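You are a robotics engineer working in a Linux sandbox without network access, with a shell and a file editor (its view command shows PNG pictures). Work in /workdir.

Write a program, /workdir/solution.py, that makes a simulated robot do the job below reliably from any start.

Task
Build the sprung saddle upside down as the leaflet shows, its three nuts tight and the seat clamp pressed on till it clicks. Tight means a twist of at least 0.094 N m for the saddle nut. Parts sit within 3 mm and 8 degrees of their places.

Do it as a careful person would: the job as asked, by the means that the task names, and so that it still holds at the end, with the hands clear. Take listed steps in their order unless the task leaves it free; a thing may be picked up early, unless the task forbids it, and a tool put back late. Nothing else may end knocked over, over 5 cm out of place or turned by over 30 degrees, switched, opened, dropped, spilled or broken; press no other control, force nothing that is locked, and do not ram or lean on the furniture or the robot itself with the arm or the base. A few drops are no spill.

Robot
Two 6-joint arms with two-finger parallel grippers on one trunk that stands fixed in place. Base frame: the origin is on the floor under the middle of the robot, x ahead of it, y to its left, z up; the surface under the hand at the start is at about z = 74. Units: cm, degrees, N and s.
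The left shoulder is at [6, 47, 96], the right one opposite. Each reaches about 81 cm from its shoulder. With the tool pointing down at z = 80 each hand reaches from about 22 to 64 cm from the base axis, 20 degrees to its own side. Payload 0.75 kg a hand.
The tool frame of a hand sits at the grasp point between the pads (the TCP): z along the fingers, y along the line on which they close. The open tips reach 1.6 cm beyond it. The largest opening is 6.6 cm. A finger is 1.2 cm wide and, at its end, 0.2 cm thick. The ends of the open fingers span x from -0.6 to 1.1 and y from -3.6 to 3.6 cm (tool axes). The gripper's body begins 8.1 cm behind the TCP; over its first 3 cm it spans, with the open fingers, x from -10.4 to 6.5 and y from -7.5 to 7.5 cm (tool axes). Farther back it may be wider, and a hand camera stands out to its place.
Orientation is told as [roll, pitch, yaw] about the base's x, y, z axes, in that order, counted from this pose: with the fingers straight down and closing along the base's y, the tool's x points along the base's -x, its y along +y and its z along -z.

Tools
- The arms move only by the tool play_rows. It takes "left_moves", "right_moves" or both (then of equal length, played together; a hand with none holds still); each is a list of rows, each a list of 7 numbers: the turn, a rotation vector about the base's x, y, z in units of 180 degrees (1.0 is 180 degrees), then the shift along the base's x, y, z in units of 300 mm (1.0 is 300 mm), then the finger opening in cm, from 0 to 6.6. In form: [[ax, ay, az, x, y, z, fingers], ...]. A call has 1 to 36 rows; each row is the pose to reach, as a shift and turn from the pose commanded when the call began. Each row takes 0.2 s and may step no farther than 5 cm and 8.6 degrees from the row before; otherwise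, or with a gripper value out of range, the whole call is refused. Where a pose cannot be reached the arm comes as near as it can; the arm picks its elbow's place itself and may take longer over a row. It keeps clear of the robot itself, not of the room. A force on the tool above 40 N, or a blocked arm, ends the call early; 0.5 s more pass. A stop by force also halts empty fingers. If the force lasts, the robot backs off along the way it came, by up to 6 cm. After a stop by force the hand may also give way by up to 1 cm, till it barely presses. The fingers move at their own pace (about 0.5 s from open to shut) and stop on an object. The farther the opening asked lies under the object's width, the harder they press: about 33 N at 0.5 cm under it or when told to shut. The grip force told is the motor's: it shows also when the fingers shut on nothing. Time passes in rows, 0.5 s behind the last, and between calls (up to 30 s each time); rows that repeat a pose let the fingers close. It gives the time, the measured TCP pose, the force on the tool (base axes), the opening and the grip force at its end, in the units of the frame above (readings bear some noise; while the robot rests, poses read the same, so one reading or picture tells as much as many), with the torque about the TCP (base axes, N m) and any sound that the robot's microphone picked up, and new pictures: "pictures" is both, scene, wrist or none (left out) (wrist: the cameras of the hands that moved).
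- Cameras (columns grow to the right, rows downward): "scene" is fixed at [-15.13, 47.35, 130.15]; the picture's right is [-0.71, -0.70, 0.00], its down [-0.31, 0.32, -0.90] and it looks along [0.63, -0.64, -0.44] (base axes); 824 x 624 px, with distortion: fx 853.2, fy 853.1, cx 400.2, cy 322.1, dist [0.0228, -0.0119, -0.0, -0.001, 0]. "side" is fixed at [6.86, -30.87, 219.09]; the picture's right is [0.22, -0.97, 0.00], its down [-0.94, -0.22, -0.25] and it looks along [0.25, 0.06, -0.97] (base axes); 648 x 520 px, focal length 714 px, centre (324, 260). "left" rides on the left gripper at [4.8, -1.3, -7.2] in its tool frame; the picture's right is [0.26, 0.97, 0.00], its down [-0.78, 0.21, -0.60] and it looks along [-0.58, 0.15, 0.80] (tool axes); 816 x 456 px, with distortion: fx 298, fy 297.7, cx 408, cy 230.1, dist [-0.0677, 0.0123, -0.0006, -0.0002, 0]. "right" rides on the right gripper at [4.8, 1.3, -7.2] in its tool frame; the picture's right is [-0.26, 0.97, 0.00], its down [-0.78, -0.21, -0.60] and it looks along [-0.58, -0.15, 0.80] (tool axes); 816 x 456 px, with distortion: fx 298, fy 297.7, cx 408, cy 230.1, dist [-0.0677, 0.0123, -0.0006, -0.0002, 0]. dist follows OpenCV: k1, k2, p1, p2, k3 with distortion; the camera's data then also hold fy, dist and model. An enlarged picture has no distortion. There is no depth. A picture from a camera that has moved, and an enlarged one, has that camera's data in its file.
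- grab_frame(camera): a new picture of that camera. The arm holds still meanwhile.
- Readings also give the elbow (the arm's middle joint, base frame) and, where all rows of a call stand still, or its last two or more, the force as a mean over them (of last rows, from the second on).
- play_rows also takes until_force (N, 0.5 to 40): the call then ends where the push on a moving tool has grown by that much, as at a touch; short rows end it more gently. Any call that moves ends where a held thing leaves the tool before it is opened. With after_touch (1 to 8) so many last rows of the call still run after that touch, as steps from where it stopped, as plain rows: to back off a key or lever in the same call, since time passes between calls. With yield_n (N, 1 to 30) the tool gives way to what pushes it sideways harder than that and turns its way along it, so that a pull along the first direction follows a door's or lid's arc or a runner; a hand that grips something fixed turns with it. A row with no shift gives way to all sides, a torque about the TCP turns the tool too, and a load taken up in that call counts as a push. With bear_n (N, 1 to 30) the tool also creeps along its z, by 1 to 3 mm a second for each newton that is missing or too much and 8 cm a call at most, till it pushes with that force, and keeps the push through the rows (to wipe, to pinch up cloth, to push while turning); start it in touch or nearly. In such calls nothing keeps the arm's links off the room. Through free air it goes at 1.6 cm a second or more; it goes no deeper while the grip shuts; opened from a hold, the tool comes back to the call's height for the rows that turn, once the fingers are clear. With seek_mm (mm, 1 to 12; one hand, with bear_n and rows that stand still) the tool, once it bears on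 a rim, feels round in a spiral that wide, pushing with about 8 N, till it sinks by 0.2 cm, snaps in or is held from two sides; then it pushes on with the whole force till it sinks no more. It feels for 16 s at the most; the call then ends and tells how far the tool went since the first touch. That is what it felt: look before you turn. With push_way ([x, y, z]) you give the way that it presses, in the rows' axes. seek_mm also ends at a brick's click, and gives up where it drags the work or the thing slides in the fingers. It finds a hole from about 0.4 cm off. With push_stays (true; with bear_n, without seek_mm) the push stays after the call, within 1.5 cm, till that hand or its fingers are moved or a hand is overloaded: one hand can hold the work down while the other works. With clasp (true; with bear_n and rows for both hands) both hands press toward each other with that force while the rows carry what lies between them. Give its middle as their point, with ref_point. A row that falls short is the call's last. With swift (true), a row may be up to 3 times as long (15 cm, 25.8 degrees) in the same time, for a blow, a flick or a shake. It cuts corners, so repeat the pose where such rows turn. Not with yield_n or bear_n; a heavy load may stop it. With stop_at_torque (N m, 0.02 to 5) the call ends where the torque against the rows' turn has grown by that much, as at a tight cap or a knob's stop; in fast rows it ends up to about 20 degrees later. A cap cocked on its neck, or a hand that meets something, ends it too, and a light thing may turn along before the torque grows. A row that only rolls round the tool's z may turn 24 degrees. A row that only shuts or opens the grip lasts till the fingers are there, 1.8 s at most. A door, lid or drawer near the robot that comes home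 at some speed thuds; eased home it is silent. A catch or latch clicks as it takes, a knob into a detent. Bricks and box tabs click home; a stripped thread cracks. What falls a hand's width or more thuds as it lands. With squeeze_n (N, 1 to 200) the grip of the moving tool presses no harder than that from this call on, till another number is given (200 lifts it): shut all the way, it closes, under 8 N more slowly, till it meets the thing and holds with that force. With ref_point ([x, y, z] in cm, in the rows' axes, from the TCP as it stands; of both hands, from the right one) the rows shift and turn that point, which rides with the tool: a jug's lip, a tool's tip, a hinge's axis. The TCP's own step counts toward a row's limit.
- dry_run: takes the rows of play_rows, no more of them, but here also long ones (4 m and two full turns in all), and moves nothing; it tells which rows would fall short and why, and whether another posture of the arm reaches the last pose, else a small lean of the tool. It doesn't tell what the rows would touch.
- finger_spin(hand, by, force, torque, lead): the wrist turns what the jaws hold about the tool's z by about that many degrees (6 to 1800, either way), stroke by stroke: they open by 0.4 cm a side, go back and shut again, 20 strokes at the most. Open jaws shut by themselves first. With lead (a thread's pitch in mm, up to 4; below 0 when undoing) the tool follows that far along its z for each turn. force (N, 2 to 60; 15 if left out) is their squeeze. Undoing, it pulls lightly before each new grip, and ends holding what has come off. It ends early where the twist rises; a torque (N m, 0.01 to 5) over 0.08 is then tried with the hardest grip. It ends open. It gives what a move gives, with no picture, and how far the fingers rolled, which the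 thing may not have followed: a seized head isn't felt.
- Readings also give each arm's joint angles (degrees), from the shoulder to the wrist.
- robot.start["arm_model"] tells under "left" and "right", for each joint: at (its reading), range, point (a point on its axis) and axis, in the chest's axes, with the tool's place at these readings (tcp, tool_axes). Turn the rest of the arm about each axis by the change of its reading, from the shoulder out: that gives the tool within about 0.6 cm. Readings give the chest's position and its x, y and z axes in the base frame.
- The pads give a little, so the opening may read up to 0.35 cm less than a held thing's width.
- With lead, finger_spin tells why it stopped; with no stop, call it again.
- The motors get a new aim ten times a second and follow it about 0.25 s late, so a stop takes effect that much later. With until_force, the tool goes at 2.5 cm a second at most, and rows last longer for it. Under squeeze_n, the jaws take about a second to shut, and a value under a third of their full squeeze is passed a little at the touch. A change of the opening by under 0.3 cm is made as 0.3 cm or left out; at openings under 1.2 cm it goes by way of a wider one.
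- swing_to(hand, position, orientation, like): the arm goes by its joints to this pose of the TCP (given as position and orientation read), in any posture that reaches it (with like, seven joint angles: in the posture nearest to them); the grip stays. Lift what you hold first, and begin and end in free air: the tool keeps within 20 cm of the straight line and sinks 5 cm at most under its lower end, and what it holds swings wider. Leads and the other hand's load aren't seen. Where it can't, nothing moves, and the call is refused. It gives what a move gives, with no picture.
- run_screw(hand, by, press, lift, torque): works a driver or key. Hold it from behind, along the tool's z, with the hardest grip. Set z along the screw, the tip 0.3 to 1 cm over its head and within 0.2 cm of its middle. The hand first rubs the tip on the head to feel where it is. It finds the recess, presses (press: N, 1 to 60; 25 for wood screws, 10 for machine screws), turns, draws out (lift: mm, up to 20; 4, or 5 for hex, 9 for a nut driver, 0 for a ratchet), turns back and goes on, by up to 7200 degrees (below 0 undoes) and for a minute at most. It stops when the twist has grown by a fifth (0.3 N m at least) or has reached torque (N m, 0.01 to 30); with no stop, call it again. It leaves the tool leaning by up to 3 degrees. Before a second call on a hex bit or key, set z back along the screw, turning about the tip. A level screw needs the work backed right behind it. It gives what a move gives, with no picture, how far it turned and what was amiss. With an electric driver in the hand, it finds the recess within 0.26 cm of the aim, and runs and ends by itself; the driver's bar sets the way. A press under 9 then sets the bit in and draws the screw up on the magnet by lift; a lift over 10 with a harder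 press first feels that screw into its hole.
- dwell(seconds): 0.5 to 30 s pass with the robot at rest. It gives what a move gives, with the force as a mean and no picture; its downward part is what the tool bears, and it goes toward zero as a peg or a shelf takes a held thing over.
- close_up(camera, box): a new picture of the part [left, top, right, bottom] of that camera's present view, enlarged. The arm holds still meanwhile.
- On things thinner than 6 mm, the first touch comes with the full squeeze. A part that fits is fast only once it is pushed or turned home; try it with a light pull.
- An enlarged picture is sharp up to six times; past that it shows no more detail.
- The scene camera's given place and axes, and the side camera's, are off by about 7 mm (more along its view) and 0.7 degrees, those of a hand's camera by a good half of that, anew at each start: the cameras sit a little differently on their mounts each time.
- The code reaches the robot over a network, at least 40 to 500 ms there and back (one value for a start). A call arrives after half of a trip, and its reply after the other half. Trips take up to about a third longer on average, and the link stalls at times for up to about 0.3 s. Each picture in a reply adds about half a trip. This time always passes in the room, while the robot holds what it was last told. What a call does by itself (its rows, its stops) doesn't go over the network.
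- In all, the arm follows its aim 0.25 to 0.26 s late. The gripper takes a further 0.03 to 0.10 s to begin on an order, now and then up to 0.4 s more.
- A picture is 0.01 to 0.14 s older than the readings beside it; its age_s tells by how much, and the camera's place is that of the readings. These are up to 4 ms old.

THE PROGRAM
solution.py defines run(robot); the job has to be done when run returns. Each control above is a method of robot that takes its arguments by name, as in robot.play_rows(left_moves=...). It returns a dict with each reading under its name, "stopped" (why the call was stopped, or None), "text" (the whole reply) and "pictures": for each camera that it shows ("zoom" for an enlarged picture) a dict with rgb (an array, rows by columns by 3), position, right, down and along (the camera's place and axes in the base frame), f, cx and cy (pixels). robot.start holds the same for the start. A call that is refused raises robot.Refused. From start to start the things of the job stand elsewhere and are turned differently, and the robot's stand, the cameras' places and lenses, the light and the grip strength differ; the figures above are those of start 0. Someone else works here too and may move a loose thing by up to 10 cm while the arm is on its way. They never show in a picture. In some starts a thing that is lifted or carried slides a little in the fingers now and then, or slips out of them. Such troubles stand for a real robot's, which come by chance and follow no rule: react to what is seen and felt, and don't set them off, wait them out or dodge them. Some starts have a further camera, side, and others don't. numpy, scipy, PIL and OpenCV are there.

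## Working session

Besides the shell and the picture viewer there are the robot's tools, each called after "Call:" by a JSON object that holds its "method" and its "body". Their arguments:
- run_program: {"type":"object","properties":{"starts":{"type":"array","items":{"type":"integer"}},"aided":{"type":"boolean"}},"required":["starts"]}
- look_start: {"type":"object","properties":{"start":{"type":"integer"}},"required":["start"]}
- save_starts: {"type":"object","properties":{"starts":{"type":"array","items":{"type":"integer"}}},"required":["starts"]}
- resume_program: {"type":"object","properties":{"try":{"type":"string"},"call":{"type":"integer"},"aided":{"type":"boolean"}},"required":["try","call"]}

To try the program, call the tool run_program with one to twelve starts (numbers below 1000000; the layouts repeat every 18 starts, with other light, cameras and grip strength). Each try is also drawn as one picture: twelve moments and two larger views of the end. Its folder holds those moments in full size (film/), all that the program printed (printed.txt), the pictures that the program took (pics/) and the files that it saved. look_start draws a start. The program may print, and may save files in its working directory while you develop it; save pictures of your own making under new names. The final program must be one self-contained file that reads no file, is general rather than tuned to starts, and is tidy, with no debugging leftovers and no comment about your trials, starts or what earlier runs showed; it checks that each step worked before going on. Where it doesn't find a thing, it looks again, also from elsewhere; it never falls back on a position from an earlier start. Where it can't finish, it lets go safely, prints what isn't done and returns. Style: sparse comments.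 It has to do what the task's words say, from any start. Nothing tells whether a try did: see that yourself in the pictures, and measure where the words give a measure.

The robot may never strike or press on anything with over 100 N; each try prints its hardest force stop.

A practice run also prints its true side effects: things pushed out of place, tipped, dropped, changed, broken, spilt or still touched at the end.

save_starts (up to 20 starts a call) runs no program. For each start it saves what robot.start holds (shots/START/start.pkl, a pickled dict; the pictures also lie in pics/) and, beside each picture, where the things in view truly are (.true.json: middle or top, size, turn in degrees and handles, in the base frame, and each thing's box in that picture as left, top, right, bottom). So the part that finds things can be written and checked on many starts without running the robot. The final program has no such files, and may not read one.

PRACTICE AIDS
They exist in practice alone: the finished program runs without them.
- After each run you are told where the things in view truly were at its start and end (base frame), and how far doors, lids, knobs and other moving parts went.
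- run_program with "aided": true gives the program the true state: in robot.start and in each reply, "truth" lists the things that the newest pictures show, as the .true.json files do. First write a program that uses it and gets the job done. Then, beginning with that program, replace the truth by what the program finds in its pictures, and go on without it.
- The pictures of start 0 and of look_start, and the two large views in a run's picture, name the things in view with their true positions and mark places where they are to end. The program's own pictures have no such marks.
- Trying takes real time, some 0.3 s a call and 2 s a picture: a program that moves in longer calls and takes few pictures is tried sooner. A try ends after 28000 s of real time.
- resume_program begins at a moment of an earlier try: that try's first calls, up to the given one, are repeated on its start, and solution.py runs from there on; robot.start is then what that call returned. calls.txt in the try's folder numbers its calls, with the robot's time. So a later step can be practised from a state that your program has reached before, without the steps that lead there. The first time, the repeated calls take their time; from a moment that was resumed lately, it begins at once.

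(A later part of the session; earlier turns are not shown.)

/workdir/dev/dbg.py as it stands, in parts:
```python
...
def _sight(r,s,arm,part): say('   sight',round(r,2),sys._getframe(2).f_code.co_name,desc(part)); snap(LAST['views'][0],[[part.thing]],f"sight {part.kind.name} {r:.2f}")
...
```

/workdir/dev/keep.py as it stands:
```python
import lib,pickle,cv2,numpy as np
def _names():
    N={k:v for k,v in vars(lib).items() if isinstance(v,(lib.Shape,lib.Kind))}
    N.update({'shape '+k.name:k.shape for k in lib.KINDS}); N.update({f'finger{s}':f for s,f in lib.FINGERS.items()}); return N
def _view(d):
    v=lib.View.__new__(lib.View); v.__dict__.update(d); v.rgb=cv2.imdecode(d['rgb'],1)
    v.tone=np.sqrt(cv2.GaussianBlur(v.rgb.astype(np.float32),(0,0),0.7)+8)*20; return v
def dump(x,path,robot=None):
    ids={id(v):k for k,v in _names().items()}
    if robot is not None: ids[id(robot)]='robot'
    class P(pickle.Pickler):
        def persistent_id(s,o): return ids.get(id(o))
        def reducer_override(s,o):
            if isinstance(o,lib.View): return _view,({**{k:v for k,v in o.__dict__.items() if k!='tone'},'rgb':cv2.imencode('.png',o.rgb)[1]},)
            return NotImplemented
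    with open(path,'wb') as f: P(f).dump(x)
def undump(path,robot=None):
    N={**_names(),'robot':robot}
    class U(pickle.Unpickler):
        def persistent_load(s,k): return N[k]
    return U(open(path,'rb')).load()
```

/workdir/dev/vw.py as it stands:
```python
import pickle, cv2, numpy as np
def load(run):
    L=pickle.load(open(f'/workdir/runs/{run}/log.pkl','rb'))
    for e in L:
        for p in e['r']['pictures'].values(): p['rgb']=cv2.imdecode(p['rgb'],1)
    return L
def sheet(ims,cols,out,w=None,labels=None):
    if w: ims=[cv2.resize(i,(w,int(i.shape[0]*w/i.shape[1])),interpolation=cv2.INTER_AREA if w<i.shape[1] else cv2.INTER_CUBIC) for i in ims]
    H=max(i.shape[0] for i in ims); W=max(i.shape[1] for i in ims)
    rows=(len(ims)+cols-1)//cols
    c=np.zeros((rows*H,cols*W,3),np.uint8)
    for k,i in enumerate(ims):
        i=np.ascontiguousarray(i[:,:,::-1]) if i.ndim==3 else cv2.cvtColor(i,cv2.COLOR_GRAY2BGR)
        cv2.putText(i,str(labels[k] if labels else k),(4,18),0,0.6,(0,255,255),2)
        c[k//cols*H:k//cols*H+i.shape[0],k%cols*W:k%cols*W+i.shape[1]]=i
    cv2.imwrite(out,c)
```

```bash
cd /workdir; cat src/i_steps.py; cat dev/dbg.py
```

```text
# ---------------------------------------------------------------- the steps

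class Job(Worker):
    def persist(self, action, tries):
        for attempt in range(tries):
            try:
                if attempt:
                    self.recover()
                return action(attempt)
            except FAULTS + (self.robot.Refused,) as trouble:
                print(trouble)
                last = trouble
        raise Trouble(last)

    def install(self, seat):
        part = self.persist(lambda attempt: self.check_seat(self.mount(seat, regrip=attempt % 4 == 3), seat), 12)
        if seat.kind is NUT:
            self.persist(lambda attempt: self.tighten(part, seat), 12)

    def bring(self, seat, regrip):
        """Takes a part, by way of other places if need be, and carries it to over its seat."""
        kind, arm = seat.kind, self.working
        if regrip and arm and arm.held:
            self.set_down(arm)
        for _ in range(5):
            if not (arm and arm.held):
                self.search()
            T = shifted(self.site.saddle @ seat.T, max(kind.release, 0) * Z)
            goal = stand = Stand(self.arms, self.site.relief(arm and arm.held), kind, T, seat.turns, seat.drop + 1,
                                 12 if kind is CLAMP else 30)
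            if arm and arm.held:
                self.feel_grip(arm)
            else:
                arm, stand = self.take(kind, goal)
            hand = self.hand_for(arm, goal) if stand is goal else None
            if hand is not None:
                self.travel(arm, shifted(hand, (seat.drop + 1.7) * Z))
                return arm
            self.set_down(arm, None if stand is goal else stand)
        raise Trouble(f"the {kind.name} could not be brought")

    def aim_at(self, arm, seat, level=True, least=0.2):
        """The hand pose that would put the held part on its seat, and the part's holes in the hand's frame."""
        site, views = self.site, self.feel_grip(arm, least)[1]
        host = site.saddle
        if seat.kind is CLAMP:
            frame = next(part for part in site.parts if part.kind is FRAME)
            site.refit(frame, views, (0.2, 0.2, 0.5), (0.1, 0.1, 0.02), (10, 6, 4, 3))
            host = frame.T @ inv(FRAME_SEAT.T)
        hand = self.aligned(arm, arm.hand(), host @ seat.T, level)
        return hand, carry(inv(hand) @ host, seat.holes)

    def thread(self, arm, seat):
        """Gets the held part's holes over their studs; tells the hand's pose for the seat, and the holes."""
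        kind = seat.kind
        for over, across in ((0.8, 0.15), (0.35, 0.06)):
            hand, holes = self.aim_at(arm, seat)
            self.settle(arm, shifted(hand, (seat.drop + over) * Z), holes, across, tries=6)
        wriggles, past = ((0.42, 0.1), (0.6, 0.18), (0.8, 0.1)), 0.24
        if kind is FRAME:
            wriggles, past = ((0.42, 0.1), (0.9, 0.13), (1.0, 0.22)), 0.6
        for depth, radius in wriggles:
            arm.wriggle(shifted(hand, max(seat.drop - depth, -0.15) * Z), holes.mean(0), radius)
            hand, holes = self.aim_at(arm, seat, level=not kind.flat)
            (aside, over), tilt = miss(arm, hand, holes), norm(arm.held.T[:2, 2])
            if aside > 0.35 or tilt > 0.35:
                break
            if aside < 0.3 and over + 0.5 * tilt < seat.drop - past:
                return hand, holes
        raise Trouble(f"the {kind.name} did not go on")

    def lower(self, arm, seat, hand, holes):
        """Takes a threaded part down to just over its seat. Where it sticks, it is straightened and worked down."""
        kind, release = seat.kind, seat.kind.release
        for height in [h for h in (seat.drop - 2.5, seat.drop - 5) if h > release + 0.5] + [release]:
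            if miss(arm, hand, holes)[1] > height + 0.25:
                arm.glide(shifted(hand, height * Z), 2.5, learn=False)
        for radius in (0.12, 0.22, 0.22, None):
            hand, holes = self.aim_at(arm, seat, level=not kind.flat, least=-np.inf)
            aside, over = miss(arm, hand, holes)
            if aside < 0.35 and over < release + 0.35:
                return
            if aside > 0.6 or radius is None:
                raise Trouble(f"the {kind.name} does not go down")
            arm.wriggle(shifted(hand, max(release - radius, over - 1.5) * Z), holes.mean(0), radius)

    def mount(self, seat, regrip):
        """Slips a part over its studs or rails, takes it down and lets it go."""
        kind, arm = seat.kind, self.bring(seat, regrip)
        hand, holes = self.thread(arm, seat)
        if kind is not NUT and miss(arm, hand, holes)[1] > kind.release + 0.25:
            self.lower(arm, seat, hand, holes)
        part = arm.held
        if kind is CLAMP:
            self.snap(arm, seat)
        part.fitted = True
        try:
            self.let_go(arm, np.clip(seat.drop + 1, 2, 4))
        except Trouble as trouble:
            print(trouble)
        part.T = pose(carry(self.site.saddle, seat.T[:3, 3]), part.T[:3, :3] if kind is NUT else self.site.saddle[:3, :3])
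        return part

    def measure_seated(self, part, seat, views):
        """How well a mounted part matches the pictures, how far it is from its seat, and its pose."""
        believed, tries = part.T, []
        holes = carry(inv(seat.T), seat.holes)
        for rise, pitch in itertools.product((0, 0.4, 0.9), (0, 4, -4) if part.kind is FRAME else [0]):
            part.T = nudged(believed, np.r_[pitch * DEG * Y, rise * Z], part.place)
            self.site.refit(part, views, (3, 3, 6), (0.1, 0.1, 0.3))
            score = self.site.refit(part, views, (3, 3, 6), (0.1, 0.1, 0.3), (4, 3))
            off = abs(carry(part.T, holes) - carry(believed, holes)).max()
            tries.append((score - 0.03 * (off > 0.3), off, part.T))
            part.T = believed
        return max(tries, key=score_of)

    def check_seat(self, part, seat):
        """Looks, from several places if need be, whether a part sits on its seat. If not, it counts as loose again."""
        arm, site, views = self.working, self.site, []
        for attempt in range(3):
            if attempt:
                self.persist(lambda _: self.look_round(arm, part.place[None], 100, 1, register=False), 3)
            views += site.look(arm, part, 3)[1:]
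            score, off, T = self.measure_seated(part, seat, views)
            if score > 0.4 and off < 0.3:
                return part
        part.fitted, part.T = False, T
        if score < 0.4:
            self.lose(part, "is not seen on its seat")
        raise Trouble(f"the {seat.name} is not home")

    def snap(self, arm, seat):
        """Presses the held clamp until it is heard to click."""
        aside, over = miss(arm, *self.aim_at(arm, seat))
        if aside > 0.25 or over > 0.45:
            raise Trouble("the seat clamp does not straddle the rails")
        for newtons in range(18, 50, 4):
            arm.press(newtons)
            clicked = any(sound in str(arm.reply.get("heard")) for sound in ("snap", "click"))
            if clicked or arm.reply[arm.side + "_ft_force"][2] > 34:
                break
        arm.play([*np.linspace(arm.aim, arm.lead(arm.q, 0), 4)[1:]])
        if not clicked:
            raise Trouble("the seat clamp did not click")

    def find_nut(self, arm, nut):
        """Measures a nut on its stud, and tells by how many degrees it is behind its believed turn."""
        site = self.site
        (whole, close), tries = site.look(arm, nut, 2.4), []
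        believed = nut.T
        for behind in (0, 20, 40):
            nut.T = pose(nut.place) @ spin(Z, behind) @ pose(R=believed[:3, :3])
            site.refit(nut, [whole], (0.5, 0.5, 10), (0.15, 0.15, 0.1), (6, 3))
            tries.append((site.refit(nut, [close], (0.5, 0.5, 10), 0.1, (14, 8, 5, 3)), nut.T))
            nut.T = believed
        score, T = max(tries, key=lambda entry: entry[0])
        if score < 0.25:
            raise Trouble("the nut is not seen on its stud")
        nut.T = pose(T[:3, 3]) @ spin(Z, yaw_of(T))
        return (yaw_of(T) - yaw_of(believed) + 10) % 60 - 10

    def grip_nut(self, arm, hand, leeway, squeeze):
        """Closes the fingers on two flats; a little higher if they meet something."""
        for rise in (0, 0.1, 0.2):
            if self.settle(arm, shifted(hand, rise * Z), NUT.pad, 0.1, leeway):
                arm.set_fingers(0.0, squeeze_n=squeeze)
                if arm.has(NUT):
                    return
                arm.set_fingers(2.3)
            arm.trim[:] = 0
        raise Trouble("the fingers do not get round the nut")

    def tighten(self, nut, seat):
        """Screws a nut down stroke by stroke, until it stands under a twist well over the one asked for."""
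        lean, frame, arm = min(((*spanner_pose(arm, nut.place), arm) for arm in self.arms), key=score_of)
        if frame is None:
            raise Trouble("the nut is out of reach")
        span = 300 if lean <= 4 else 120 if lean <= 14 else 60
        clear_of_rails = (yaw_of(frame) + 130) % 180 - 130 if lean <= 4 else 0
        seated, drags, stiff, wanted = seat.T[2, 3] - NUT_TRAVEL, [0.03], False, 2.5 * TIGHT

        def grip():
            """The roll that puts the fingers on two flats, the hand's pose, and the leeway in height."""
            first = clear_of_rails - 35 if stiff else -span / 2 - 15
            roll = (yaw_of(frame) - yaw_of(nut.T) - first) % 60 + first
            high = max(nut.place[2], seated + 0.35 * np.sin(lean * DEG))
            low = min(max(nut.place[2] - 0.5, seated - 0.22 + 1.1 * np.sin(lean * DEG)), high - 0.22)
            stud = carry(self.site.saddle, seat.T[:3, 3])
            place = stud[:2] + np.clip((nut.place - stud)[:2], -0.05, 0.05)
            return roll, pose((*place, (low + high) / 2)) @ frame @ spin(Z, roll) @ pose(-NUT.pad), (high - low) / 2

        self.travel(arm, shifted(grip()[1], 2 * Z), 2.3)
        for _ in range(20 + 3600 // span):
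            if self.find_nut(arm, nut) > 15 and not stiff and nut.place[2] < seated + 0.2:
                stiff = True
                arm.roll((arm.joints(grip()[1]) - arm.q)[5] / DEG)
                continue
            roll, hand, leeway = grip()
            self.grip_nut(arm, hand, leeway, 200 if stiff else 14)
            start, twist, centre = arm.q[5], 0.0, carry(arm.hand(), NUT.pad)
            if stiff:
                twist = self.try_twist(arm, wanted + np.median(drags)) - np.median(drags)
                stiff = twist > 0.6 * TIGHT
            else:
                stiff = self.stroke(arm, span / 2 - roll, centre)
                drags += [] if stiff else [arm.twist()]
            turned = (arm.q[5] - start) / DEG
            arm.set_fingers(2.3)
            arm.glide(shifted(arm.hand(), 0.9 * Z), learn=False)
            sunk = np.clip(nut.place[2] - seated, 0, PITCH * abs(turned) / 360)
            nut.T = shifted(nut.T @ spin(Z, -turned), -sunk * Z)
            if twist > wanted:
                self.find_nut(arm, nut)
                if nut.place[2] < seated + 0.15:
                    print(f"{seat.name}: tightened with {twist:.2f} N m")
                    return
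            wanted = max(wanted - 0.025 * (twist > 1.3 * TIGHT), 1.4 * TIGHT)
            arm.roll((arm.joints(grip()[1]) - arm.q)[5] / DEG)
        raise Trouble("the nut does not get tight")

    @staticmethod
    def stroke(arm, degrees, centre):
        """Tells whether a rising twist ended it."""
        try:
            arm.screw(degrees, centre, stop_at_torque=0.08)
        except Stopped:
            return True
        return False

    @staticmethod
    def try_twist(arm, enough):
        """Turns on in small steps until the fingers begin to give, and tells the highest twist over three steps."""
        twists, opening = [0.0, 0.0], arm.opening
        while len(twists) < 16 and np.mean(twists[-3:]) < enough and abs(arm.opening - opening) < 0.14:
            arm.roll(2, rest=3)
            twists.append(arm.twist())
        return np.convolve(twists, np.ones(3) / 3).max()

    def finish(self):
        """Puts down what is still held, and takes the hand away."""
        arm = self.working
        if arm:
            self.persist(lambda attempt: self.recover(), 3)
            self.persist(lambda attempt: arm.held and self.set_down(arm), 3)
            self.persist(lambda attempt: self.park(arm), 3)


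def miss(arm, hand, holes):
    """How far the holes are beside, and over, where they would be with the hand at that pose."""
    off = carry(arm.hand(), holes) - carry(hand, holes)
    return norm(off[:, :2], axis=1).max(), off[:, 2].max()


def yaw_of(T):
    return np.arctan2(-T[0, 1], T[1, 1]) / DEG


def run(robot):
    job, left = Job(robot), list(SEATS)
    try:
        job.take_stock()
        while left:
            job.install(left[0])
            print("done:", left.pop(0).name)
    except FAULTS + (robot.Refused,) as trouble:
        print(f"gave up ({trouble}); not done:", ", ".join(seat.name for seat in left))
    try:
        job.finish()
    except Trouble as trouble:
        print(f"the hand could not be cleared ({trouble})")
import lib, traceback, io, time
from lib import *
from rec import Rec
G=vars(lib); LOGF=open('log.txt','w'); NOW=[None]; JOB=[None]; _print=print
def say(*a): _print(f'[{NOW[0].n if NOW[0] else 0} {NOW[0].t if NOW[0] else 0:.0f}s]',*a,file=LOGF,flush=True)
G['print']=lambda *a: say('>>',*a,*([traceback.format_exc()] if sys.exc_info()[0] and not issubclass(sys.exc_info()[0],Trouble) else []))
def snap(view,things,tag,cols=((0,255,0),(255,0,255),(0,255,255))):
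    im=view.rgb.copy()
    for t,c in zip(things,cols):
        if t: im=draw(view,t,im,c)
    os.makedirs('dbg',exist_ok=True); cv2.putText(im,tag,(5,im.shape[0]-8),0,.6,(255,255,0),2)
    cv2.imwrite(f'dbg/{NOW[0].n:04d}_{tag.split()[0]}.jpg',im[:,:,::-1],[cv2.IMWRITE_JPEG_QUALITY,85])
def wrap(robot,n=0):
    import cases
    NOW[0]=Rec(robot); NOW[0].n=n
    if robot.start.get('truth'): cases.install('cases',lambda:(NOW[0].n,NOW[0].truth))
    return NOW[0]
def hook(cls,name,before=None,after=None):
    f=getattr(cls,name); static=isinstance(cls.__dict__.get(name),staticmethod)
    def g(*a,**k):
        if before: before(*a,**k)
        r=f(*a,**k)
        if after: after(r,*a,**k)
        return r
    setattr(cls,name,staticmethod(g) if static else g)
TN={'cushion':'spring cushion','spring':'coil spring','spacer':'nose spacer','washer':'saddle washer','nut':'saddle nut','rail frame':'rail frame','seat clamp':'seat clamp'}
SEEN={}
def off(part):
    T=NOW[0].truth
    if not T: return ''
    B=[t for t in T if t['name']=='saddle board']
    if B: SEEN['B']=np.array(B[0]['centre'])*[1,1,0]
    c=[t for t in T if t['name']==TN[part.kind.name]]
    if not c or 'B' not in SEEN: return 'true ?'
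    t=min(c,key=lambda t:norm(np.array(t['centre'])-SEEN['B']-part.place))
    return f"err {part.place-np.array(t['centre'])+SEEN['B']} yaw {t.get('yaw')} tilt {t.get('tilt')}"
def tilt(T): return round(min(angle(T[:3,2],Z),angle(T[:3,2],-Z)),1)
def desc(p): return f'{p.kind.name} {p.place} yaw {yaw_of(p.T):.0f} tilt {tilt(p.T)} {off(p)}'
LAST={}
def _reg(tag,fit,s,arm,view):
    say('      reg',arm.side,tag,round(fit.score,2),fit.count,(fit.twist[:3]/DEG).round(2),(fit.twist[3:]*10).round(1),'chi',round(fit.twist@fit.prior@fit.twist,1))
    if fit.score<=.33 and fit.count>80: say('      reg FAILED',tag); snap(view,[s.nest],'regfail')
hook(Site,'register',after=lambda r,s,arm,view: _reg('board',r,s,arm,view))
hook(Site,'track_saddle',after=lambda r,s,arm,views: _reg('saddle',r,s,arm,views[0]))
FOLLOW=open('follow.pkl','wb'); _follow=Arm.follow
def follow(s,path,*a,**k):
    q0,trim=s.q,s.trim.copy(); _follow(s,path,*a,**k); pickle.dump((NOW[0].n,s.side,q0,np.atleast_2d(path),trim,s.q,sys._getframe(1).f_code.co_name),FOLLOW); FOLLOW.flush()
Arm.follow=follow
hook(Arm,'wriggle',after=lambda r,arm,T,point,radius: say('     wriggled',radius,(10*(carry(arm.hand(),point)-carry(T,point))).round(1)))
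hook(Site,'refit',after=lambda r,s,part,views,*a,**k: LAST.update(score=r,views=views,part=part))
_Fit=Fit.__init__
def _fit(s,*a,**k): _Fit(s,*a,**k); LAST['fit']=s
Fit.__init__=_fit
def tryhook(cls,name,fin):
    f=getattr(cls,name)
    def g(*a,**k):
        try: r=f(*a,**k)
        except Trouble: fin(None,*a,**k); raise
        fin(r,*a,**k); return r
    setattr(cls,name,g)
def _sight(r,s,arm,part): say('   sight',round(r,2),sys._getframe(2).f_code.co_name,desc(part)); snap(LAST['views'][0],[[part.thing]],f"sight {part.kind.name} {r:.2f}")
hook(Worker,'measure',after=_sight)
def _feel(r,s,arm,*a,**k):
    p=arm.held; say('   grip',r and round(r[0],2),'open',arm.opening,'at',carry(arm.grip,p.kind.spot),desc(p))
    if r: snap(r[1][1],[[p.thing]],f"grip {p.kind.name} {r[0]:.2f}")
tryhook(Worker,'feel_grip',_feel)
def _seat(r,s,part,seat,views): p=Part(part.kind,r[2]); say('   seat',round(r[0],2),'off',round(r[1],2),desc(p),'saddle',s.site.saddle[:2,3],round(yaw_of(s.site.saddle),2)); snap(views[-1],[[p.thing]],f"seat {part.kind.name} {r[0]:.2f}")
hook(Job,'measure_seated',after=_seat)
def _nut(r,s,arm,nut): say('   nut',round(LAST['score'],2),'behind',r and round(r,1),desc(nut)); snap(LAST['views'][0],[[nut.thing]],f"nut {LAST['score']:.2f}")
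tryhook(Job,'find_nut',_nut)
hook(Job,'stroke',after=lambda r,arm,d,c: say('   stroke',round(d),'stopped' if r else '','twist',round(arm.twist(),3),'open',arm.opening))
hook(Arm,'roll',after=lambda r,arm,*a,**k: LAST.setdefault('tw',[]).append(arm.twist()))
hook(Job,'try_twist',lambda *a: LAST.update(tw=[]),lambda r,arm,*a: say('   trial',round(r,3),np.round(LAST['tw'],2),'open',arm.opening))
hook(Worker,'pick',lambda s,arm,part,hand,grip: say('  pick',arm.side,desc(part),'lean',round(angle(hand[:3,2],-Z)),'q',(arm.joints(hand)/DEG).round()))
hook(Worker,'set_down',lambda s,arm,stand=None: say('  set_down',arm.side,stand and (stand.T[:3,3],tilt(stand.T))))
hook(Worker,'recover',lambda s: say('  recover'))
hook(Worker,'survey',lambda s,arms,*a: say('  survey',[x.side for x in arms],*a))
def _settle(r,s,arm,hand,points,*a,**k): say('     settled' if r else '     unsettled',NOW[0].n-LAST['n0'],((carry(arm.hand(),np.atleast_2d(points))-carry(hand,np.atleast_2d(points)))*10).round(1).tolist())
hook(Worker,'settle',lambda *a,**k: LAST.update(n0=NOW[0].n),_settle)
hook(Job,'aim_at',after=lambda r,s,arm,seat,*a,**k: say('     aim',sys._getframe(2).f_code.co_name,np.round(miss(arm,*r),2),arm.reply[arm.side+'_ft_force']))
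hook(Arm,'press',after=lambda r,arm,n: say('     press',n,arm.reply[arm.side+'_ft_force'],arm.reply.get('heard'),arm.hand()[:3,3]))
def _parts0(s,views,low,high):
    LAST['t0']=time.process_time(); LAST['had']=list(s.parts); dump((views,low,high,s),f'views_{NOW[0].n}.pkl')
def _parts(r,s,views,low,high):
    say('  find_parts cpu',round(time.process_time()-LAST['t0'],1),'missing',[k.name for k in KINDS if s.missing(k)],'leaflet',None if s.leaflet is None else (s.leaflet[:2,3],round(yaw_of(s.leaflet))))
    for p in s.parts:
        if p not in LAST['had']: say('     found',desc(p))
    say('     doubtful',len([p for p in r if s.accepts(p)]))
hook(Site,'find_parts',_parts0,_parts)
from keep import dump,undump
def _install(job,seat):
    JOB[0]=job; k=SEATS.index(seat); job.robot.dwell(seconds=.5); dump(job,f'ck_{k}.pkl',job.robot); say('CHECKPOINT',k,seat.name,'cpu',round(time.process_time()))
hook(Job,'install',_install)
def guarded(f):
    try: f()
    except Exception: say(traceback.format_exc()); _print(traceback.format_exc()[-600:])
    say('END cpu',round(time.process_time()))
    _print(''.join(l for l in open('log.txt') if '>>' in l and 'done: ' not in l and '>> [' not in l or 'not done' in l)[-900:])
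def whole(robot,upto=99):
    G['SEATS']=SEATS[:upto]; guarded(lambda: lib.run(wrap(robot)))
def resume(robot,run,k,upto=99):
    n=int([l for l in open(f'/workdir/runs/{run}/log.txt') if f'CHECKPOINT {k} ' in l][0][1:].split()[0])
    R=wrap(robot,n); job=undump(f'/workdir/runs/{run}/ck_{k}.pkl',R)
    for a in job.arms: a.read(robot.start)
    Job.take_stock=lambda s:None; Job.__init__=lambda s,robot:s.__dict__.update(job.__dict__); G['SEATS']=SEATS[k:upto]
    guarded(lambda: lib.run(R))
def from_case(robot,run,k,name):
    R=wrap(robot,int(name[:4])); job=undump(f'/workdir/runs/{run}/ck_{k}.pkl',R)
    views,arm,site,part,truth=undump(f'/workdir/runs/{run}/cases/{name}.pkl',R)
    job.site=site; setattr(job,arm.side,arm); job.arms=[job.left,job.right]; job.working=arm
    for a in job.arms: a.read(robot.start)
    return job,arm,SEATS[k]
DROP={'left':None}
_play=Arm.play
def play(arm,aims,opening=None,**o):
    """injected drop: after so many cm of travel with a held part"""
    if DROP['left'] is not None and arm.held and not o and len(aims)>3:
        P=forward(np.vstack([arm.aim,*aims]))[:,:3,3]; d=np.cumsum(norm(np.diff(P,axis=0),axis=1))
        k=int(np.searchsorted(d,DROP['left']))
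        if k<min(len(aims),33):
            DROP['left']=None; part=[*aims,aims[-1],aims[-1]][:k+3]; rows=arm.rows(part); key=arm.side+'_moves'
            for r in rows[key][k:]: r[6]=min(arm.opening+0.7,6.6)
            before=arm.q; arm.read(arm.robot.play_rows(**rows)); arm.aim=part[-1]; arm.forget(norm(arm.q-before))
            if not arm.reply['stopped']: arm.read(arm.robot.play_rows(**arm.rows([arm.aim]*4)))
            say('   INJECTED DROP',arm.held.kind.name,carry(arm.hand(),arm.grip[:3,3]),arm.opening)
            arm.aim,arm.aim_known=arm.lead(arm.q,0),False
            raise Stopped('the held thing left the tool')
        DROP['left']-=d[-1]
    return _play(arm,aims,opening,**o)
Arm.play=play
def start_no(): return int(os.getcwd().split('start')[1])
def drop_test(robot):
    R=wrap(robot); n=start_no(); rng=np.random.default_rng(n); job=Job(R)
    def go():
        job.take_stock()
        others=[CUSHION,SPRING,SPACER,FRAME,CLAMP]
        for kind in (NUT,WASHER,others[n%5],NUT):
            seat=[s for s in SEATS if s.kind is kind][rng.integers(kind.count)]
            DROP['left']=rng.choice([rng.uniform(1,3.5),rng.uniform(3,10),rng.uniform(8,25)]); say('EPISODE',kind.name,round(DROP['left'],1))
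            try:
                arm=job.persist(lambda a: job.bring(seat,a%4==3),5)
                say('>> OUTCOME',kind.name,'brought; missing',[k.name for k in KINDS if job.site.missing(k)],'dropped' if DROP['left'] is None else 'no drop'); DROP['left']=None
                job.persist(lambda a: arm.held and job.set_down(arm),2)
            except Trouble as e: say('>> OUTCOME',kind.name,'FAILED',e); job.recover()
            if R.t>430: break
    _loose=Site.loose; Site.loose=lambda s,kind: [p for p in _loose(s,kind) if DROP['left'] is None and getattr(s,'last_lost') is not None and norm(p.place-s.last_lost)<12 and not on_peg(p.place)] or [p for p in _loose(s,kind) if on_peg(p.place)] or _loose(s,kind)
    guarded(go)
```

```bash
cd /workdir; grep -v "reg \|settled" runs/031_start8/log.txt | head -90 | cut -c1-200; ls runs/031_start8 runs/031_start8/dbg | head -80
```

```text
[36 57s]   find_parts cpu 20.9 missing ['spacer'] leaflet (array([31.08,  8.67]), 7)
[36 57s]      found rail frame [ -5.73 -27.53  75.54] yaw 19 tilt 10.0 err [-0.03 -0.03  0.14] yaw -70.0 tilt 10
[36 57s]      found cushion [ 4.64 18.53 75.3 ] yaw 0 tilt 0.0 err [-0.06  0.03  0.  ] yaw 0.0 tilt 0
[36 57s]      found cushion [ 3.07 32.15 75.3 ] yaw -60 tilt 0.0 err [-0.03  0.05  0.  ] yaw 12.0 tilt 0
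[36 57s]      found spring [10.36 16.44 77.4 ] yaw 0 tilt 0.0 err [-0.04  0.04  0.  ] yaw 104.0 tilt 0
[36 57s]      found spring [-10.    36.85  76.5 ] yaw 0 tilt 0.0 err [-0.1   0.05  0.  ] yaw 135.0 tilt 0
[36 57s]      found washer [-3.55 29.04 75.8 ] yaw 0 tilt 0.0 err [-0.05  0.04  0.  ] yaw -90.0 tilt 0
[36 57s]      found washer [-3.55 23.53 75.8 ] yaw 0 tilt 0.0 err [-0.05  0.03  0.  ] yaw -90.0 tilt 0
[36 57s]      found nut [-10.64  29.03  76.02] yaw 0 tilt 0.0 err [-0.14  0.03  0.02] yaw -90.0 tilt 0
[36 57s]      found nut [-10.61  23.58  76.02] yaw -61 tilt 0.0 err [-0.11  0.08  0.02] yaw -90.0 tilt 0
[36 57s]      found nut [-10.57  18.05  76.02] yaw -0 tilt 0.0 err [-0.07  0.05  0.02] yaw -90.0 tilt 0
[36 57s]      found seat clamp [-10.01 -12.5   76.64] yaw 0 tilt 0.0 err [-0.01  0.    0.04] yaw -90.0 tilt 0
[36 57s]      doubtful 3
[40 89s]    sight 0.67 find_parts spacer [-17.82  -0.69  75.02] yaw 1 tilt 90.0 err [-0.02  0.01  0.02] yaw -89.0 tilt 90
[40 89s] EPISODE nut 3.5
[42 89s]   pick right nut [-10.57  18.05  76.02] yaw -0 tilt 0.0 err [-0.07  0.05  0.02] yaw -90.0 tilt 0 lean 12 q [56. 51. 64.  0. 50. -2.]
[45 93s]    sight 0.62 sight nut [-10.5   18.02  76.01] yaw 0 tilt 0.1 err [-0.    0.02  0.01] yaw -90.0 tilt 0
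[51 103s]    INJECTED DROP nut [-10.36  18.13  79.29] 0.0
[51 103s] >> the held thing left the tool
[51 103s]   recover
[54 106s]   survey ['right'] [-21.     5.13] [ 2.64 31.13] 99 4
[63 126s]   find_parts cpu 2.2 missing ['nut'] leaflet (array([31.08,  8.67]), 7)
[63 126s]      doubtful 2
[66 130s]    sight 0.26 find_parts nut [-10.22  18.08  76.02] yaw -2 tilt 0.0 err [-0.02 -0.02 -0.18] yaw -90.0 tilt 29
[70 140s]    sight 0.27 find_parts nut [-10.21  18.11  76.02] yaw -61 tilt 0.0 err [-0.01  0.01 -0.18] yaw -90.0 tilt 29
[70 140s]   survey ['right', 'left'] [-21. -44.] [25. 48.] 100 5
[91 182s]   find_parts cpu 5.8 missing ['nut'] leaflet (array([31.08,  8.67]), 7)
[91 182s]      doubtful 2
[94 191s]    sight 0.25 find_parts nut [-10.27  18.09  76.02] yaw 0 tilt 0.0 err [-0.07 -0.01 -0.18] yaw -90.0 tilt 29
[97 194s]    sight 0.28 find_parts nut [-10.26  18.09  76.02] yaw 62 tilt 0.0 err [-0.06 -0.01 -0.18] yaw -90.0 tilt 29
[97 194s]   survey ['right', 'left'] [-21. -44.] [25. 48.] 106 5
[119 247s]   find_parts cpu 5.7 missing ['nut'] leaflet (array([31.08,  8.67]), 7)
[119 247s]      doubtful 2
[122 255s]    sight 0.37 find_parts nut [-10.17  18.09  76.02] yaw -3 tilt 0.0 err [ 0.03 -0.01 -0.18] yaw -90.0 tilt 29
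[125 258s]    sight 0.3 find_parts nut [-10.2   18.05  76.02] yaw 59 tilt 0.0 err [ 0.   -0.05 -0.18] yaw -90.0 tilt 29
[128 265s]   pick right nut [-10.61  23.58  76.02] yaw -61 tilt 0.0 err [-0.11  0.08  0.02] yaw -90.0 tilt 0 lean 25 q [59. 53. 64. -1. 36.  2.]
[131 271s]    sight 0.66 sight nut [-10.51  23.51  76.04] yaw -60 tilt 0.1 err [-0.01  0.01  0.04] yaw -90.0 tilt 0
[141 284s]    grip 0.64 open 1.22 at [0.63 0.01 1.43] nut [-10.46  23.53  79.32] yaw 60 tilt 0.1 err [-0.06 -0.07  0.02] yaw -90.0 tilt 0
[143 288s] >> OUTCOME nut brought; missing ['nut'] dropped
[143 288s]   set_down right None
[147 290s]    grip 0.72 open 1.22 at [0.65 0.01 1.41] nut [-10.08  -6.1   77.93] yaw 120 tilt 0.2 err [ 0.02 -0.1   0.03] yaw -30.0 tilt 1
[153 297s]    sight 0.76 sight nut [-9.97 -6.03 75.21] yaw -180 tilt 0.2 err [-0.07 -0.03  0.01] yaw -30.0 tilt 0
[153 297s] EPISODE washer 14.3
[153 297s]   survey ['right'] [-21.     5.13] [ 2.64 31.13] 99 4
[161 310s]   find_parts cpu 1.6 missing ['nut'] leaflet (array([31.08,  8.67]), 7)
[161 310s]      doubtful 2
[165 322s]    sight 0.28 find_parts nut [-10.22  18.09  76.02] yaw -2 tilt 0.0 err [-0.02 -0.01 -0.18] yaw -89.0 tilt 29
[168 325s]    sight 0.19 find_parts nut [-10.21  18.06  76.02] yaw 61 tilt 0.0 err [-0.01 -0.04 -0.18] yaw -89.0 tilt 29
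[168 325s]   survey ['right', 'left'] [-21. -44.] [25. 48.] 100 5
[190 383s]   find_parts cpu 5.5 missing ['nut'] leaflet (array([31.08,  8.67]), 7)
[190 383s]      doubtful 2
[193 392s]    sight 0.26 find_parts nut [-10.25  18.08  76.02] yaw -3 tilt 0.0 err [-0.05 -0.02 -0.18] yaw -89.0 tilt 29
[196 394s]    sight 0.29 find_parts nut [-10.24  18.07  76.02] yaw 62 tilt 0.0 err [-0.04 -0.03 -0.18] yaw -89.0 tilt 29
[196 394s]   survey ['right', 'left'] [-21. -44.] [25. 48.] 106 5
[218 448s]   find_parts cpu 5.9 missing ['nut'] leaflet (array([31.08,  8.67]), 7)
[218 448s]      doubtful 2
[221 456s]    sight 0.38 find_parts nut [-10.17  18.09  76.02] yaw -2 tilt 0.0 err [ 0.03 -0.01 -0.18] yaw -89.0 tilt 29
[224 458s]    sight 0.15 find_parts nut [-10.22  18.05  76.02] yaw 60 tilt 0.0 err [-0.02 -0.05 -0.18] yaw -89.0 tilt 29
[227 466s]   pick right washer [-3.55 23.53 75.8 ] yaw 0 tilt 0.0 err [-0.05  0.03  0.  ] yaw -90.0 tilt 0 lean 25 q [53. 63. 43.  3. 47. -8.]
[230 472s]    sight 0.52 sight washer [-3.51 23.52 75.79] yaw 12 tilt 0.1 err [-0.01  0.02 -0.01] yaw -90.0 tilt 0
[237 480s]    grip 0.55 open 1.86 at [0.6  0.02 1.29] washer [-3.38 23.68 79.15] yaw 57 tilt 0.7 err [-0.08 -0.02  0.05] yaw -90.0 tilt 1
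[240 486s]    INJECTED DROP washer [ 2.09 17.3  85.27] 0.0
[240 486s] >> the held thing left the tool
[240 486s]   recover
[243 489s]   survey ['right'] [-10.91   4.3 ] [15.09 30.3 ] 99 4
[251 503s]   find_parts cpu 2.8 missing ['nut'] leaflet (array([31.08,  8.67]), 7)
[251 503s]      found washer [-1.93 25.23 75.  ] yaw -59 tilt 0.0 err [-0.03  0.03  0.  ] yaw 2.0 tilt 180
[251 503s]      doubtful 5
[255 515s]    sight 0.18 find_parts nut [-10.44  23.42  75.63] yaw 0 tilt 4.5 err [-0.24  5.32 -0.57] yaw -89.0 tilt 29
[258 517s]    sight 0.23 find_parts nut [-10.44  23.48  75.62] yaw 22 tilt 2.7 err [-0.24  5.38 -0.58] yaw -89.0 tilt 29
[261 521s]    sight 0.25 find_parts nut [-3.48 23.46 76.02] yaw 122 tilt 0.0 err [ 6.72  5.36 -0.18] yaw -89.0 tilt 29
[264 525s]    sight 0.27 find_parts nut [-10.24  18.07  76.02] yaw -2 tilt 0.0 err [-0.04 -0.03 -0.18] yaw -89.0 tilt 29
[264 525s]   survey ['right', 'left'] [-21. -44.] [25. 48.] 100 5
[286 580s]   find_parts cpu 5.4 missing ['nut'] leaflet (array([31.08,  8.67]), 7)
[286 580s]      doubtful 2
[289 588s]    sight 0.25 find_parts nut [-10.25  18.1   76.02] yaw -2 tilt 0.0 err [-0.05  0.   -0.18] yaw -89.0 tilt 29
[292 591s]    sight 0.28 find_parts nut [-10.24  18.08  76.02] yaw 61 tilt 0.0 err [-0.04 -0.02 -0.18] yaw -89.0 tilt 29
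[292 591s]   survey ['right', 'left'] [-21. -44.] [25. 48.] 106 5
[314 644s]   find_parts cpu 5.5 missing ['nut'] leaflet (array([31.08,  8.67]), 7)
[314 644s]      doubtful 2
[317 652s]    sight 0.39 find_parts nut [-10.16  18.09  76.02] yaw -3 tilt 0.0 err [ 0.04 -0.01 -0.18] yaw -89.0 tilt 29
[320 655s]    sight 0.28 find_parts nut [-10.22  18.04  76.02] yaw 60 tilt 0.0 err [-0.02 -0.06 -0.18] yaw -89.0 tilt 29
[323 662s]   pick right washer [-3.55 29.04 75.8 ] yaw 0 tilt 0.0 err [-0.05  0.04  0.  ] yaw -90.0 tilt 0 lean 45 q [ 60.  63.  51. -27.  21.  36.]
[326 669s]    sight 0.52 sight washer [-3.53 29.02 75.82] yaw 12 tilt 0.2 err [-0.03  0.02  0.02] yaw -90.0 tilt 0
[334 678s]    grip 0.69 open 1.9 at [ 0.46 -0.01  1.52] washer [-3.47 28.92 79.07] yaw 42 tilt 0.6 err [-0.07  0.02  0.07] yaw -87.0 tilt 1
[336 683s] >> OUTCOME washer brought; missing ['nut'] dropped
[336 683s]   set_down right None
[340 686s]    grip 0.76 open 1.9 at [0.51 0.   1.5 ] washer [-6.   -6.26 77.91] yaw 135 tilt 0.1 err [ 0.   -0.06  0.01] yaw 6.0 tilt 0
[346 693s]    sight 0.65 sight washer [-6.01 -6.11 74.98] yaw 135 tilt 0.2 err [-0.01 -0.01 -0.02] yaw 6.0 tilt 0
[346 693s] END cpu 90
runs/031_start8:
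calls.pkl
calls.txt
cases
dbg
film
film.png
follow.pkl
log.txt
pics
printed.txt
solution.py
views_119.pkl
views_161.pkl
views_190.pkl
views_218.pkl
views_251.pkl
views_286.pkl
views_314.pkl
views_36.pkl
views_63.pkl
views_91.pkl

runs/031_start8/dbg:
0040_sight.jpg
0045_sight.jpg
0066_sight.jpg
0070_sight.jpg
0094_sight.jpg
0097_sight.jpg
0122_sight.jpg
0125_sight.jpg
0131_sight.jpg
0141_grip.jpg
0147_grip.jpg
0153_sight.jpg
0165_sight.jpg
0168_sight.jpg
0193_sight.jpg
0196_sight.jpg
0221_sight.jpg
0224_sight.jpg
0230_sight.jpg
0237_grip.jpg
0255_sight.jpg
0258_sight.jpg
0261_sight.jpg
0264_sight.jpg
0289_sight.jpg
0292_sight.jpg
0317_sight.jpg
0320_sight.jpg
0326_sight.jpg
0334_grip.jpg
0340_grip.jpg
0346_sight.jpg
```

```bash
cd /workdir; for r in runs/031_start*; do echo == $r; grep -E "EPISODE|INJECTED|OUTCOME|>> the|>> a |>> it" $r/log.txt | cut -c1-150; done | head -190
```

```text
== runs/031_start0
[49 114s] EPISODE nut 3.3
[60 134s]    INJECTED DROP nut [-10.4   18.19  79.45] 0.0
[60 134s] >> the held thing left the tool
[89 180s] >> OUTCOME nut brought; missing [] dropped
[99 192s] EPISODE washer 20.4
[114 214s]    INJECTED DROP washer [ 5.08 11.49 88.56] 0.0
[114 214s] >> the held thing left the tool
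[146 273s] >> OUTCOME washer brought; missing [] dropped
[156 288s] EPISODE cushion 8.7
[172 315s]    INJECTED DROP cushion [ 5.42 14.89 85.26] 0.0
[172 315s] >> the held thing left the tool
[197 361s] >> OUTCOME cushion brought; missing [] dropped
[207 374s] EPISODE nut 11.0
[229 409s]    INJECTED DROP nut [-3.38 17.45 84.17] 0.0
[229 409s] >> the held thing left the tool
[262 470s] >> OUTCOME nut brought; missing [] dropped
== runs/031_start1
[44 101s] EPISODE nut 4.0
[60 129s]    INJECTED DROP nut [-10.53  18.22  79.03] 0.0
[60 129s] >> the held thing left the tool
[88 168s] >> OUTCOME nut brought; missing [] dropped
[98 179s] EPISODE washer 2.1
[111 196s]    INJECTED DROP washer [-3.39 23.73 78.35] 0.0
[111 196s] >> the held thing left the tool
[139 253s] >> OUTCOME washer brought; missing [] dropped
[150 268s] EPISODE spring 8.3
[165 288s]    INJECTED DROP spring [ 7.39 12.98 86.02] 0.0
[165 288s] >> the held thing left the tool
[193 331s] >> OUTCOME spring brought; missing [] dropped
[203 343s] EPISODE nut 3.0
[216 363s]    INJECTED DROP nut [-10.39  23.72  79.34] 0.0
[216 363s] >> the held thing left the tool
[249 419s] >> OUTCOME nut brought; missing [] dropped
== runs/031_start11
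[56 128s] EPISODE nut 2.2
[71 157s]    INJECTED DROP nut [-10.51  18.24  78.59] 0.0
[71 157s] >> the held thing left the tool
[103 220s] >> OUTCOME nut brought; missing [] dropped
[115 236s] EPISODE washer 3.3
[133 267s]    INJECTED DROP washer [-3.57 23.49 78.86] 0.0
[133 267s] >> the held thing left the tool
[160 326s] >> OUTCOME washer brought; missing [] dropped
[170 343s] EPISODE spring 16.7
[187 374s]    INJECTED DROP spring [ 4.45 25.09 85.87] 0.0
[187 374s] >> the held thing left the tool
[219 432s] >> OUTCOME spring brought; missing [] dropped
== runs/031_start12
[63 138s] EPISODE nut 3.4
[74 156s]    INJECTED DROP nut [-10.36  18.    79.38] 0.0
[74 156s] >> the held thing left the tool
[103 210s] >> OUTCOME nut brought; missing [] dropped
[113 222s] EPISODE washer 7.7
[128 242s]    INJECTED DROP washer [ 0.29 19.78 84.18] 0.0
[128 242s] >> the held thing left the tool
[153 288s] >> OUTCOME washer brought; missing [] dropped
[163 302s] EPISODE spacer 9.0
[182 329s]    INJECTED DROP spacer [-10.04   9.76  84.32] 0.0
[182 329s] >> the held thing left the tool
[207 368s] >> OUTCOME spacer brought; missing [] dropped
[217 379s] EPISODE nut 1.3
[229 398s]    INJECTED DROP nut [-10.35  23.61  77.92] 0.0
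[229 398s] >> the held thing left the tool
[254 439s] >> OUTCOME nut brought; missing [] dropped
== runs/031_start14
[47 108s] EPISODE nut 22.6
[64 138s]    INJECTED DROP nut [ 5.27  9.   88.23] 0.0
[64 138s] >> the held thing left the tool
[94 189s] >> OUTCOME nut brought; missing [] dropped
[104 201s] EPISODE washer 8.3
[124 228s]    INJECTED DROP washer [-1.3  21.86 84.14] 0.0
[124 228s] >> the held thing left the tool
[152 282s] >> OUTCOME washer brought; missing [] dropped
[162 293s] EPISODE seat clamp 20.7
[180 320s]    INJECTED DROP seat clamp [-0.34  0.97 88.26] 0.0
[180 320s] >> the held thing left the tool
[231 398s] >> OUTCOME seat clamp brought; missing [] dropped
[241 410s] EPISODE nut 14.8
[259 436s]    INJECTED DROP nut [-5.91 20.61 82.64] 0.0
[259 436s] >> the held thing left the tool
[291 489s] >> OUTCOME nut brought; missing [] dropped
== runs/031_start15
[51 120s] EPISODE nut 8.8
[66 140s]    INJECTED DROP nut [-8.57 12.89 83.67] 0.0
[66 140s] >> the held thing left the tool
[98 189s] >> OUTCOME nut brought; missing [] dropped
[108 201s] EPISODE washer 8.0
[125 225s]    INJECTED DROP washer [ 0.8  19.81 84.71] 0.0
[125 225s] >> the held thing left the tool
[152 273s] >> OUTCOME washer brought; missing [] dropped
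[162 287s] EPISODE cushion 8.5
[177 309s]    INJECTED DROP cushion [ 5.71 14.44 85.33] 0.0
[177 309s] >> the held thing left the tool
[209 360s] >> OUTCOME cushion brought; missing [] dropped
[219 372s] EPISODE nut 3.1
[230 389s]    INJECTED DROP nut [-10.51  23.71  79.51] 0.0
[230 389s] >> the held thing left the tool
[262 448s] >> OUTCOME nut brought; missing [] dropped
== runs/031_start16
[43 98s] EPISODE nut 3.7
[57 119s]    INJECTED DROP nut [-10.48  18.08  79.15] 0.0
[57 119s] >> the held thing left the tool
[87 163s] >> OUTCOME nut brought; missing [] dropped
[97 174s] EPISODE washer 9.1
[115 197s]    INJECTED DROP washer [ 1.16 19.32 84.75] 0.0
[115 197s] >> the held thing left the tool
[144 243s] >> OUTCOME washer brought; missing [] dropped
[154 255s] EPISODE spring 3.0
[170 278s]    INJECTED DROP spring [ 8.31 15.62 80.99] 0.0
[170 278s] >> the held thing left the tool
[214 374s] >> the spring is not where it was
[245 432s] >> OUTCOME spring brought; missing [] dropped
== runs/031_start3
[43 92s] EPISODE nut 1.6
[56 113s]    INJECTED DROP nut [-10.37  23.38  78.5 ] 0.0
[56 113s] >> the held thing left the tool
[84 154s] >> OUTCOME nut brought; missing [] dropped
[94 166s] EPISODE washer 2.1
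[105 180s]    INJECTED DROP washer [-3.32 28.92 79.16] 0.0
[105 180s] >> the held thing left the tool
[180 283s] >> OUTCOME washer brought; missing [] dropped
[190 294s] EPISODE rail frame 14.7
[207 316s]    INJECTED DROP rail frame [ 10.38 -19.69  85.67] 0.0
[207 316s] >> the held thing left the tool
[232 352s] >> OUTCOME rail frame brought; missing [] dropped
[242 365s] EPISODE nut 20.5
[258 388s]    INJECTED DROP nut [ 0.88  6.69 85.57] 0.0
[258 388s] >> the held thing left the tool
[320 480s] >> OUTCOME nut brought; missing [] dropped
== runs/031_start4
[43 98s] EPISODE nut 9.4
[59 121s]    INJECTED DROP nut [-8.49 12.98 83.54] 0.0
[59 121s] >> the held thing left the tool
[86 160s] >> OUTCOME nut brought; missing [] dropped
[96 172s] EPISODE washer 8.6
[111 193s]    INJECTED DROP washer [ 1.03 19.92 85.42] 0.0
[111 193s] >> the held thing left the tool
[138 241s] >> OUTCOME washer brought; missing [] dropped
[148 254s] EPISODE seat clamp 3.2
[166 283s]    INJECTED DROP seat clamp [ -9.32 -17.72  79.45] 0.0
[166 283s] >> the held thing left the tool
[219 359s] >> OUTCOME seat clamp brought; missing [] dropped
[229 371s] EPISODE nut 24.7
[244 393s]    INJECTED DROP nut [ 3.81  7.15 86.5 ] 0.0
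[244 393s] >> the held thing left the tool
[275 441s] >> OUTCOME nut brought; missing [] dropped
== runs/031_start7
[53 104s] EPISODE nut 8.4
[73 134s]    INJECTED DROP nut [-8.5  13.31 83.97] 0.0
[73 134s] >> the held thing left the tool
[100 177s] >> OUTCOME nut brought; missing [] dropped
[110 188s] EPISODE washer 3.2
[128 213s]    INJECTED DROP washer [-3.41 23.68 79.48] 0.0
[128 213s] >> the held thing left the tool
[156 269s] >> OUTCOME washer brought; missing [] dropped
[169 286s] EPISODE spacer 6.3
[174 292s] >> the spacer is not where it was
[201 325s]    INJECTED DROP spacer [-7.06 -4.11 85.07] 0.0
[201 325s] >> the held thing left the tool
[230 367s] >> OUTCOME spacer brought; missing [] dropped
[240 377s] EPISODE nut 6.1
[252 394s]    INJECTED DROP nut [-10.43  23.61  79.42] 0.0
[252 394s] >> the held thing left the tool
[283 446s] >> OUTCOME nut brought; missing [] dropped
== runs/031_start8
[40 89s] EPISODE nut 3.5
[51 103s]    INJECTED DROP nut [-10.36  18.13  79.29] 0.0
[51 103s] >> the held thing left the tool
[143 288s] >> OUTCOME nut brought; missing ['nut'] dropped
[153 297s] EPISODE washer 14.3
[240 486s]    INJECTED DROP washer [ 2.09 17.3  85.27] 0.0
[240 486s] >> the held thing left the tool
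[336 683s] >> OUTCOME washer brought; missing ['nut'] dropped
```

```bash
cd /workdir; python -c "
import cv2,numpy as np
ims=[cv2.imread(f'runs/031_start8/dbg/{n}_sight.jpg') for n in ('0066','0070','0094','0122')]
cv2.imwrite('/tmp/m.png',np.vstack([np.hstack(ims[:2]),np.hstack(ims[2:])]))
"; ls runs/031_start8/cases | head -30; cat dev/cases.py; cat dev/lib.py
```

```text
0040_measure.pkl
0045_measure.pkl
0066_measure.pkl
0070_measure.pkl
0094_measure.pkl
0097_measure.pkl
0122_measure.pkl
0125_measure.pkl
0131_measure.pkl
0141_feel_grip.pkl
0147_feel_grip.pkl
0153_measure.pkl
0165_measure.pkl
0168_measure.pkl
0193_measure.pkl
0196_measure.pkl
0221_measure.pkl
0224_measure.pkl
0230_measure.pkl
0237_feel_grip.pkl
0255_measure.pkl
0258_measure.pkl
0261_measure.pkl
0264_measure.pkl
0289_measure.pkl
0292_measure.pkl
0317_measure.pkl
0320_measure.pkl
0326_measure.pkl
0334_feel_grip.pkl
# hooks that store every close look as a test case
import lib,os,sys
from keep import dump
def install(folder,now):
    os.makedirs(folder,exist_ok=True); look=lib.Site.look
    def g(s,arm,part=None,margin=0):
        views=look(s,arm,part,margin); f=sys._getframe(1)
        if part:
            n,truth=now(); reply=arm.reply; arm.reply=None
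            dump((views,arm,s,part,truth),f'{folder}/{n:04d}_{f.f_code.co_name}.pkl',arm.robot); arm.reply=reply
        return views
    lib.Site.look=g
import glob,os,json,pickle,sys
os.environ.setdefault('OPENBLAS_NUM_THREADS','1')
for _f in sorted(glob.glob('/workdir/src/*.py')): exec(compile(open(_f).read(),_f,'exec'))
sys.path.insert(0,'/workdir/dev')
from vw import load,sheet
np.set_printoptions(precision=2,suppress=True,linewidth=200)
def draw(v,things,im=None,col=(0,255,0),k=1):
    if im is None:
        im=v.rgb.copy() if k==1 else cv2.resize(v.rgb,None,fx=k,fy=k,interpolation=cv2.INTER_CUBIC)
    P,T,W=v.outline(things)
    for p in v.pixel(P): cv2.circle(im,tuple(int(round(16*((a+.5)*k-.5))) for a in p),12,col,-1,cv2.LINE_AA,4)
    return im
def top(v,z,x0,x1,y0,y1,res,T=None):
    xs=np.arange(x1,x0,-res); ys=np.arange(y1,y0,-res)
    G=np.stack([*np.meshgrid(xs,ys,indexing='ij'),np.full((len(xs),len(ys)),z)],-1)
    if T is not None: G=carry(T,G)
    g=v.pixel(G).astype(np.float32)
    return cv2.remap(v.rgb,g[...,0],g[...,1],cv2.INTER_CUBIC)
def pic(run,n,cam):
    b=f'/workdir/runs/{run}/pics/{n:03d}_{cam}'; p=json.load(open(b+'.json')); p['rgb']=cv2.imread(b+'.png')[:,:,::-1].copy(); return p
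```

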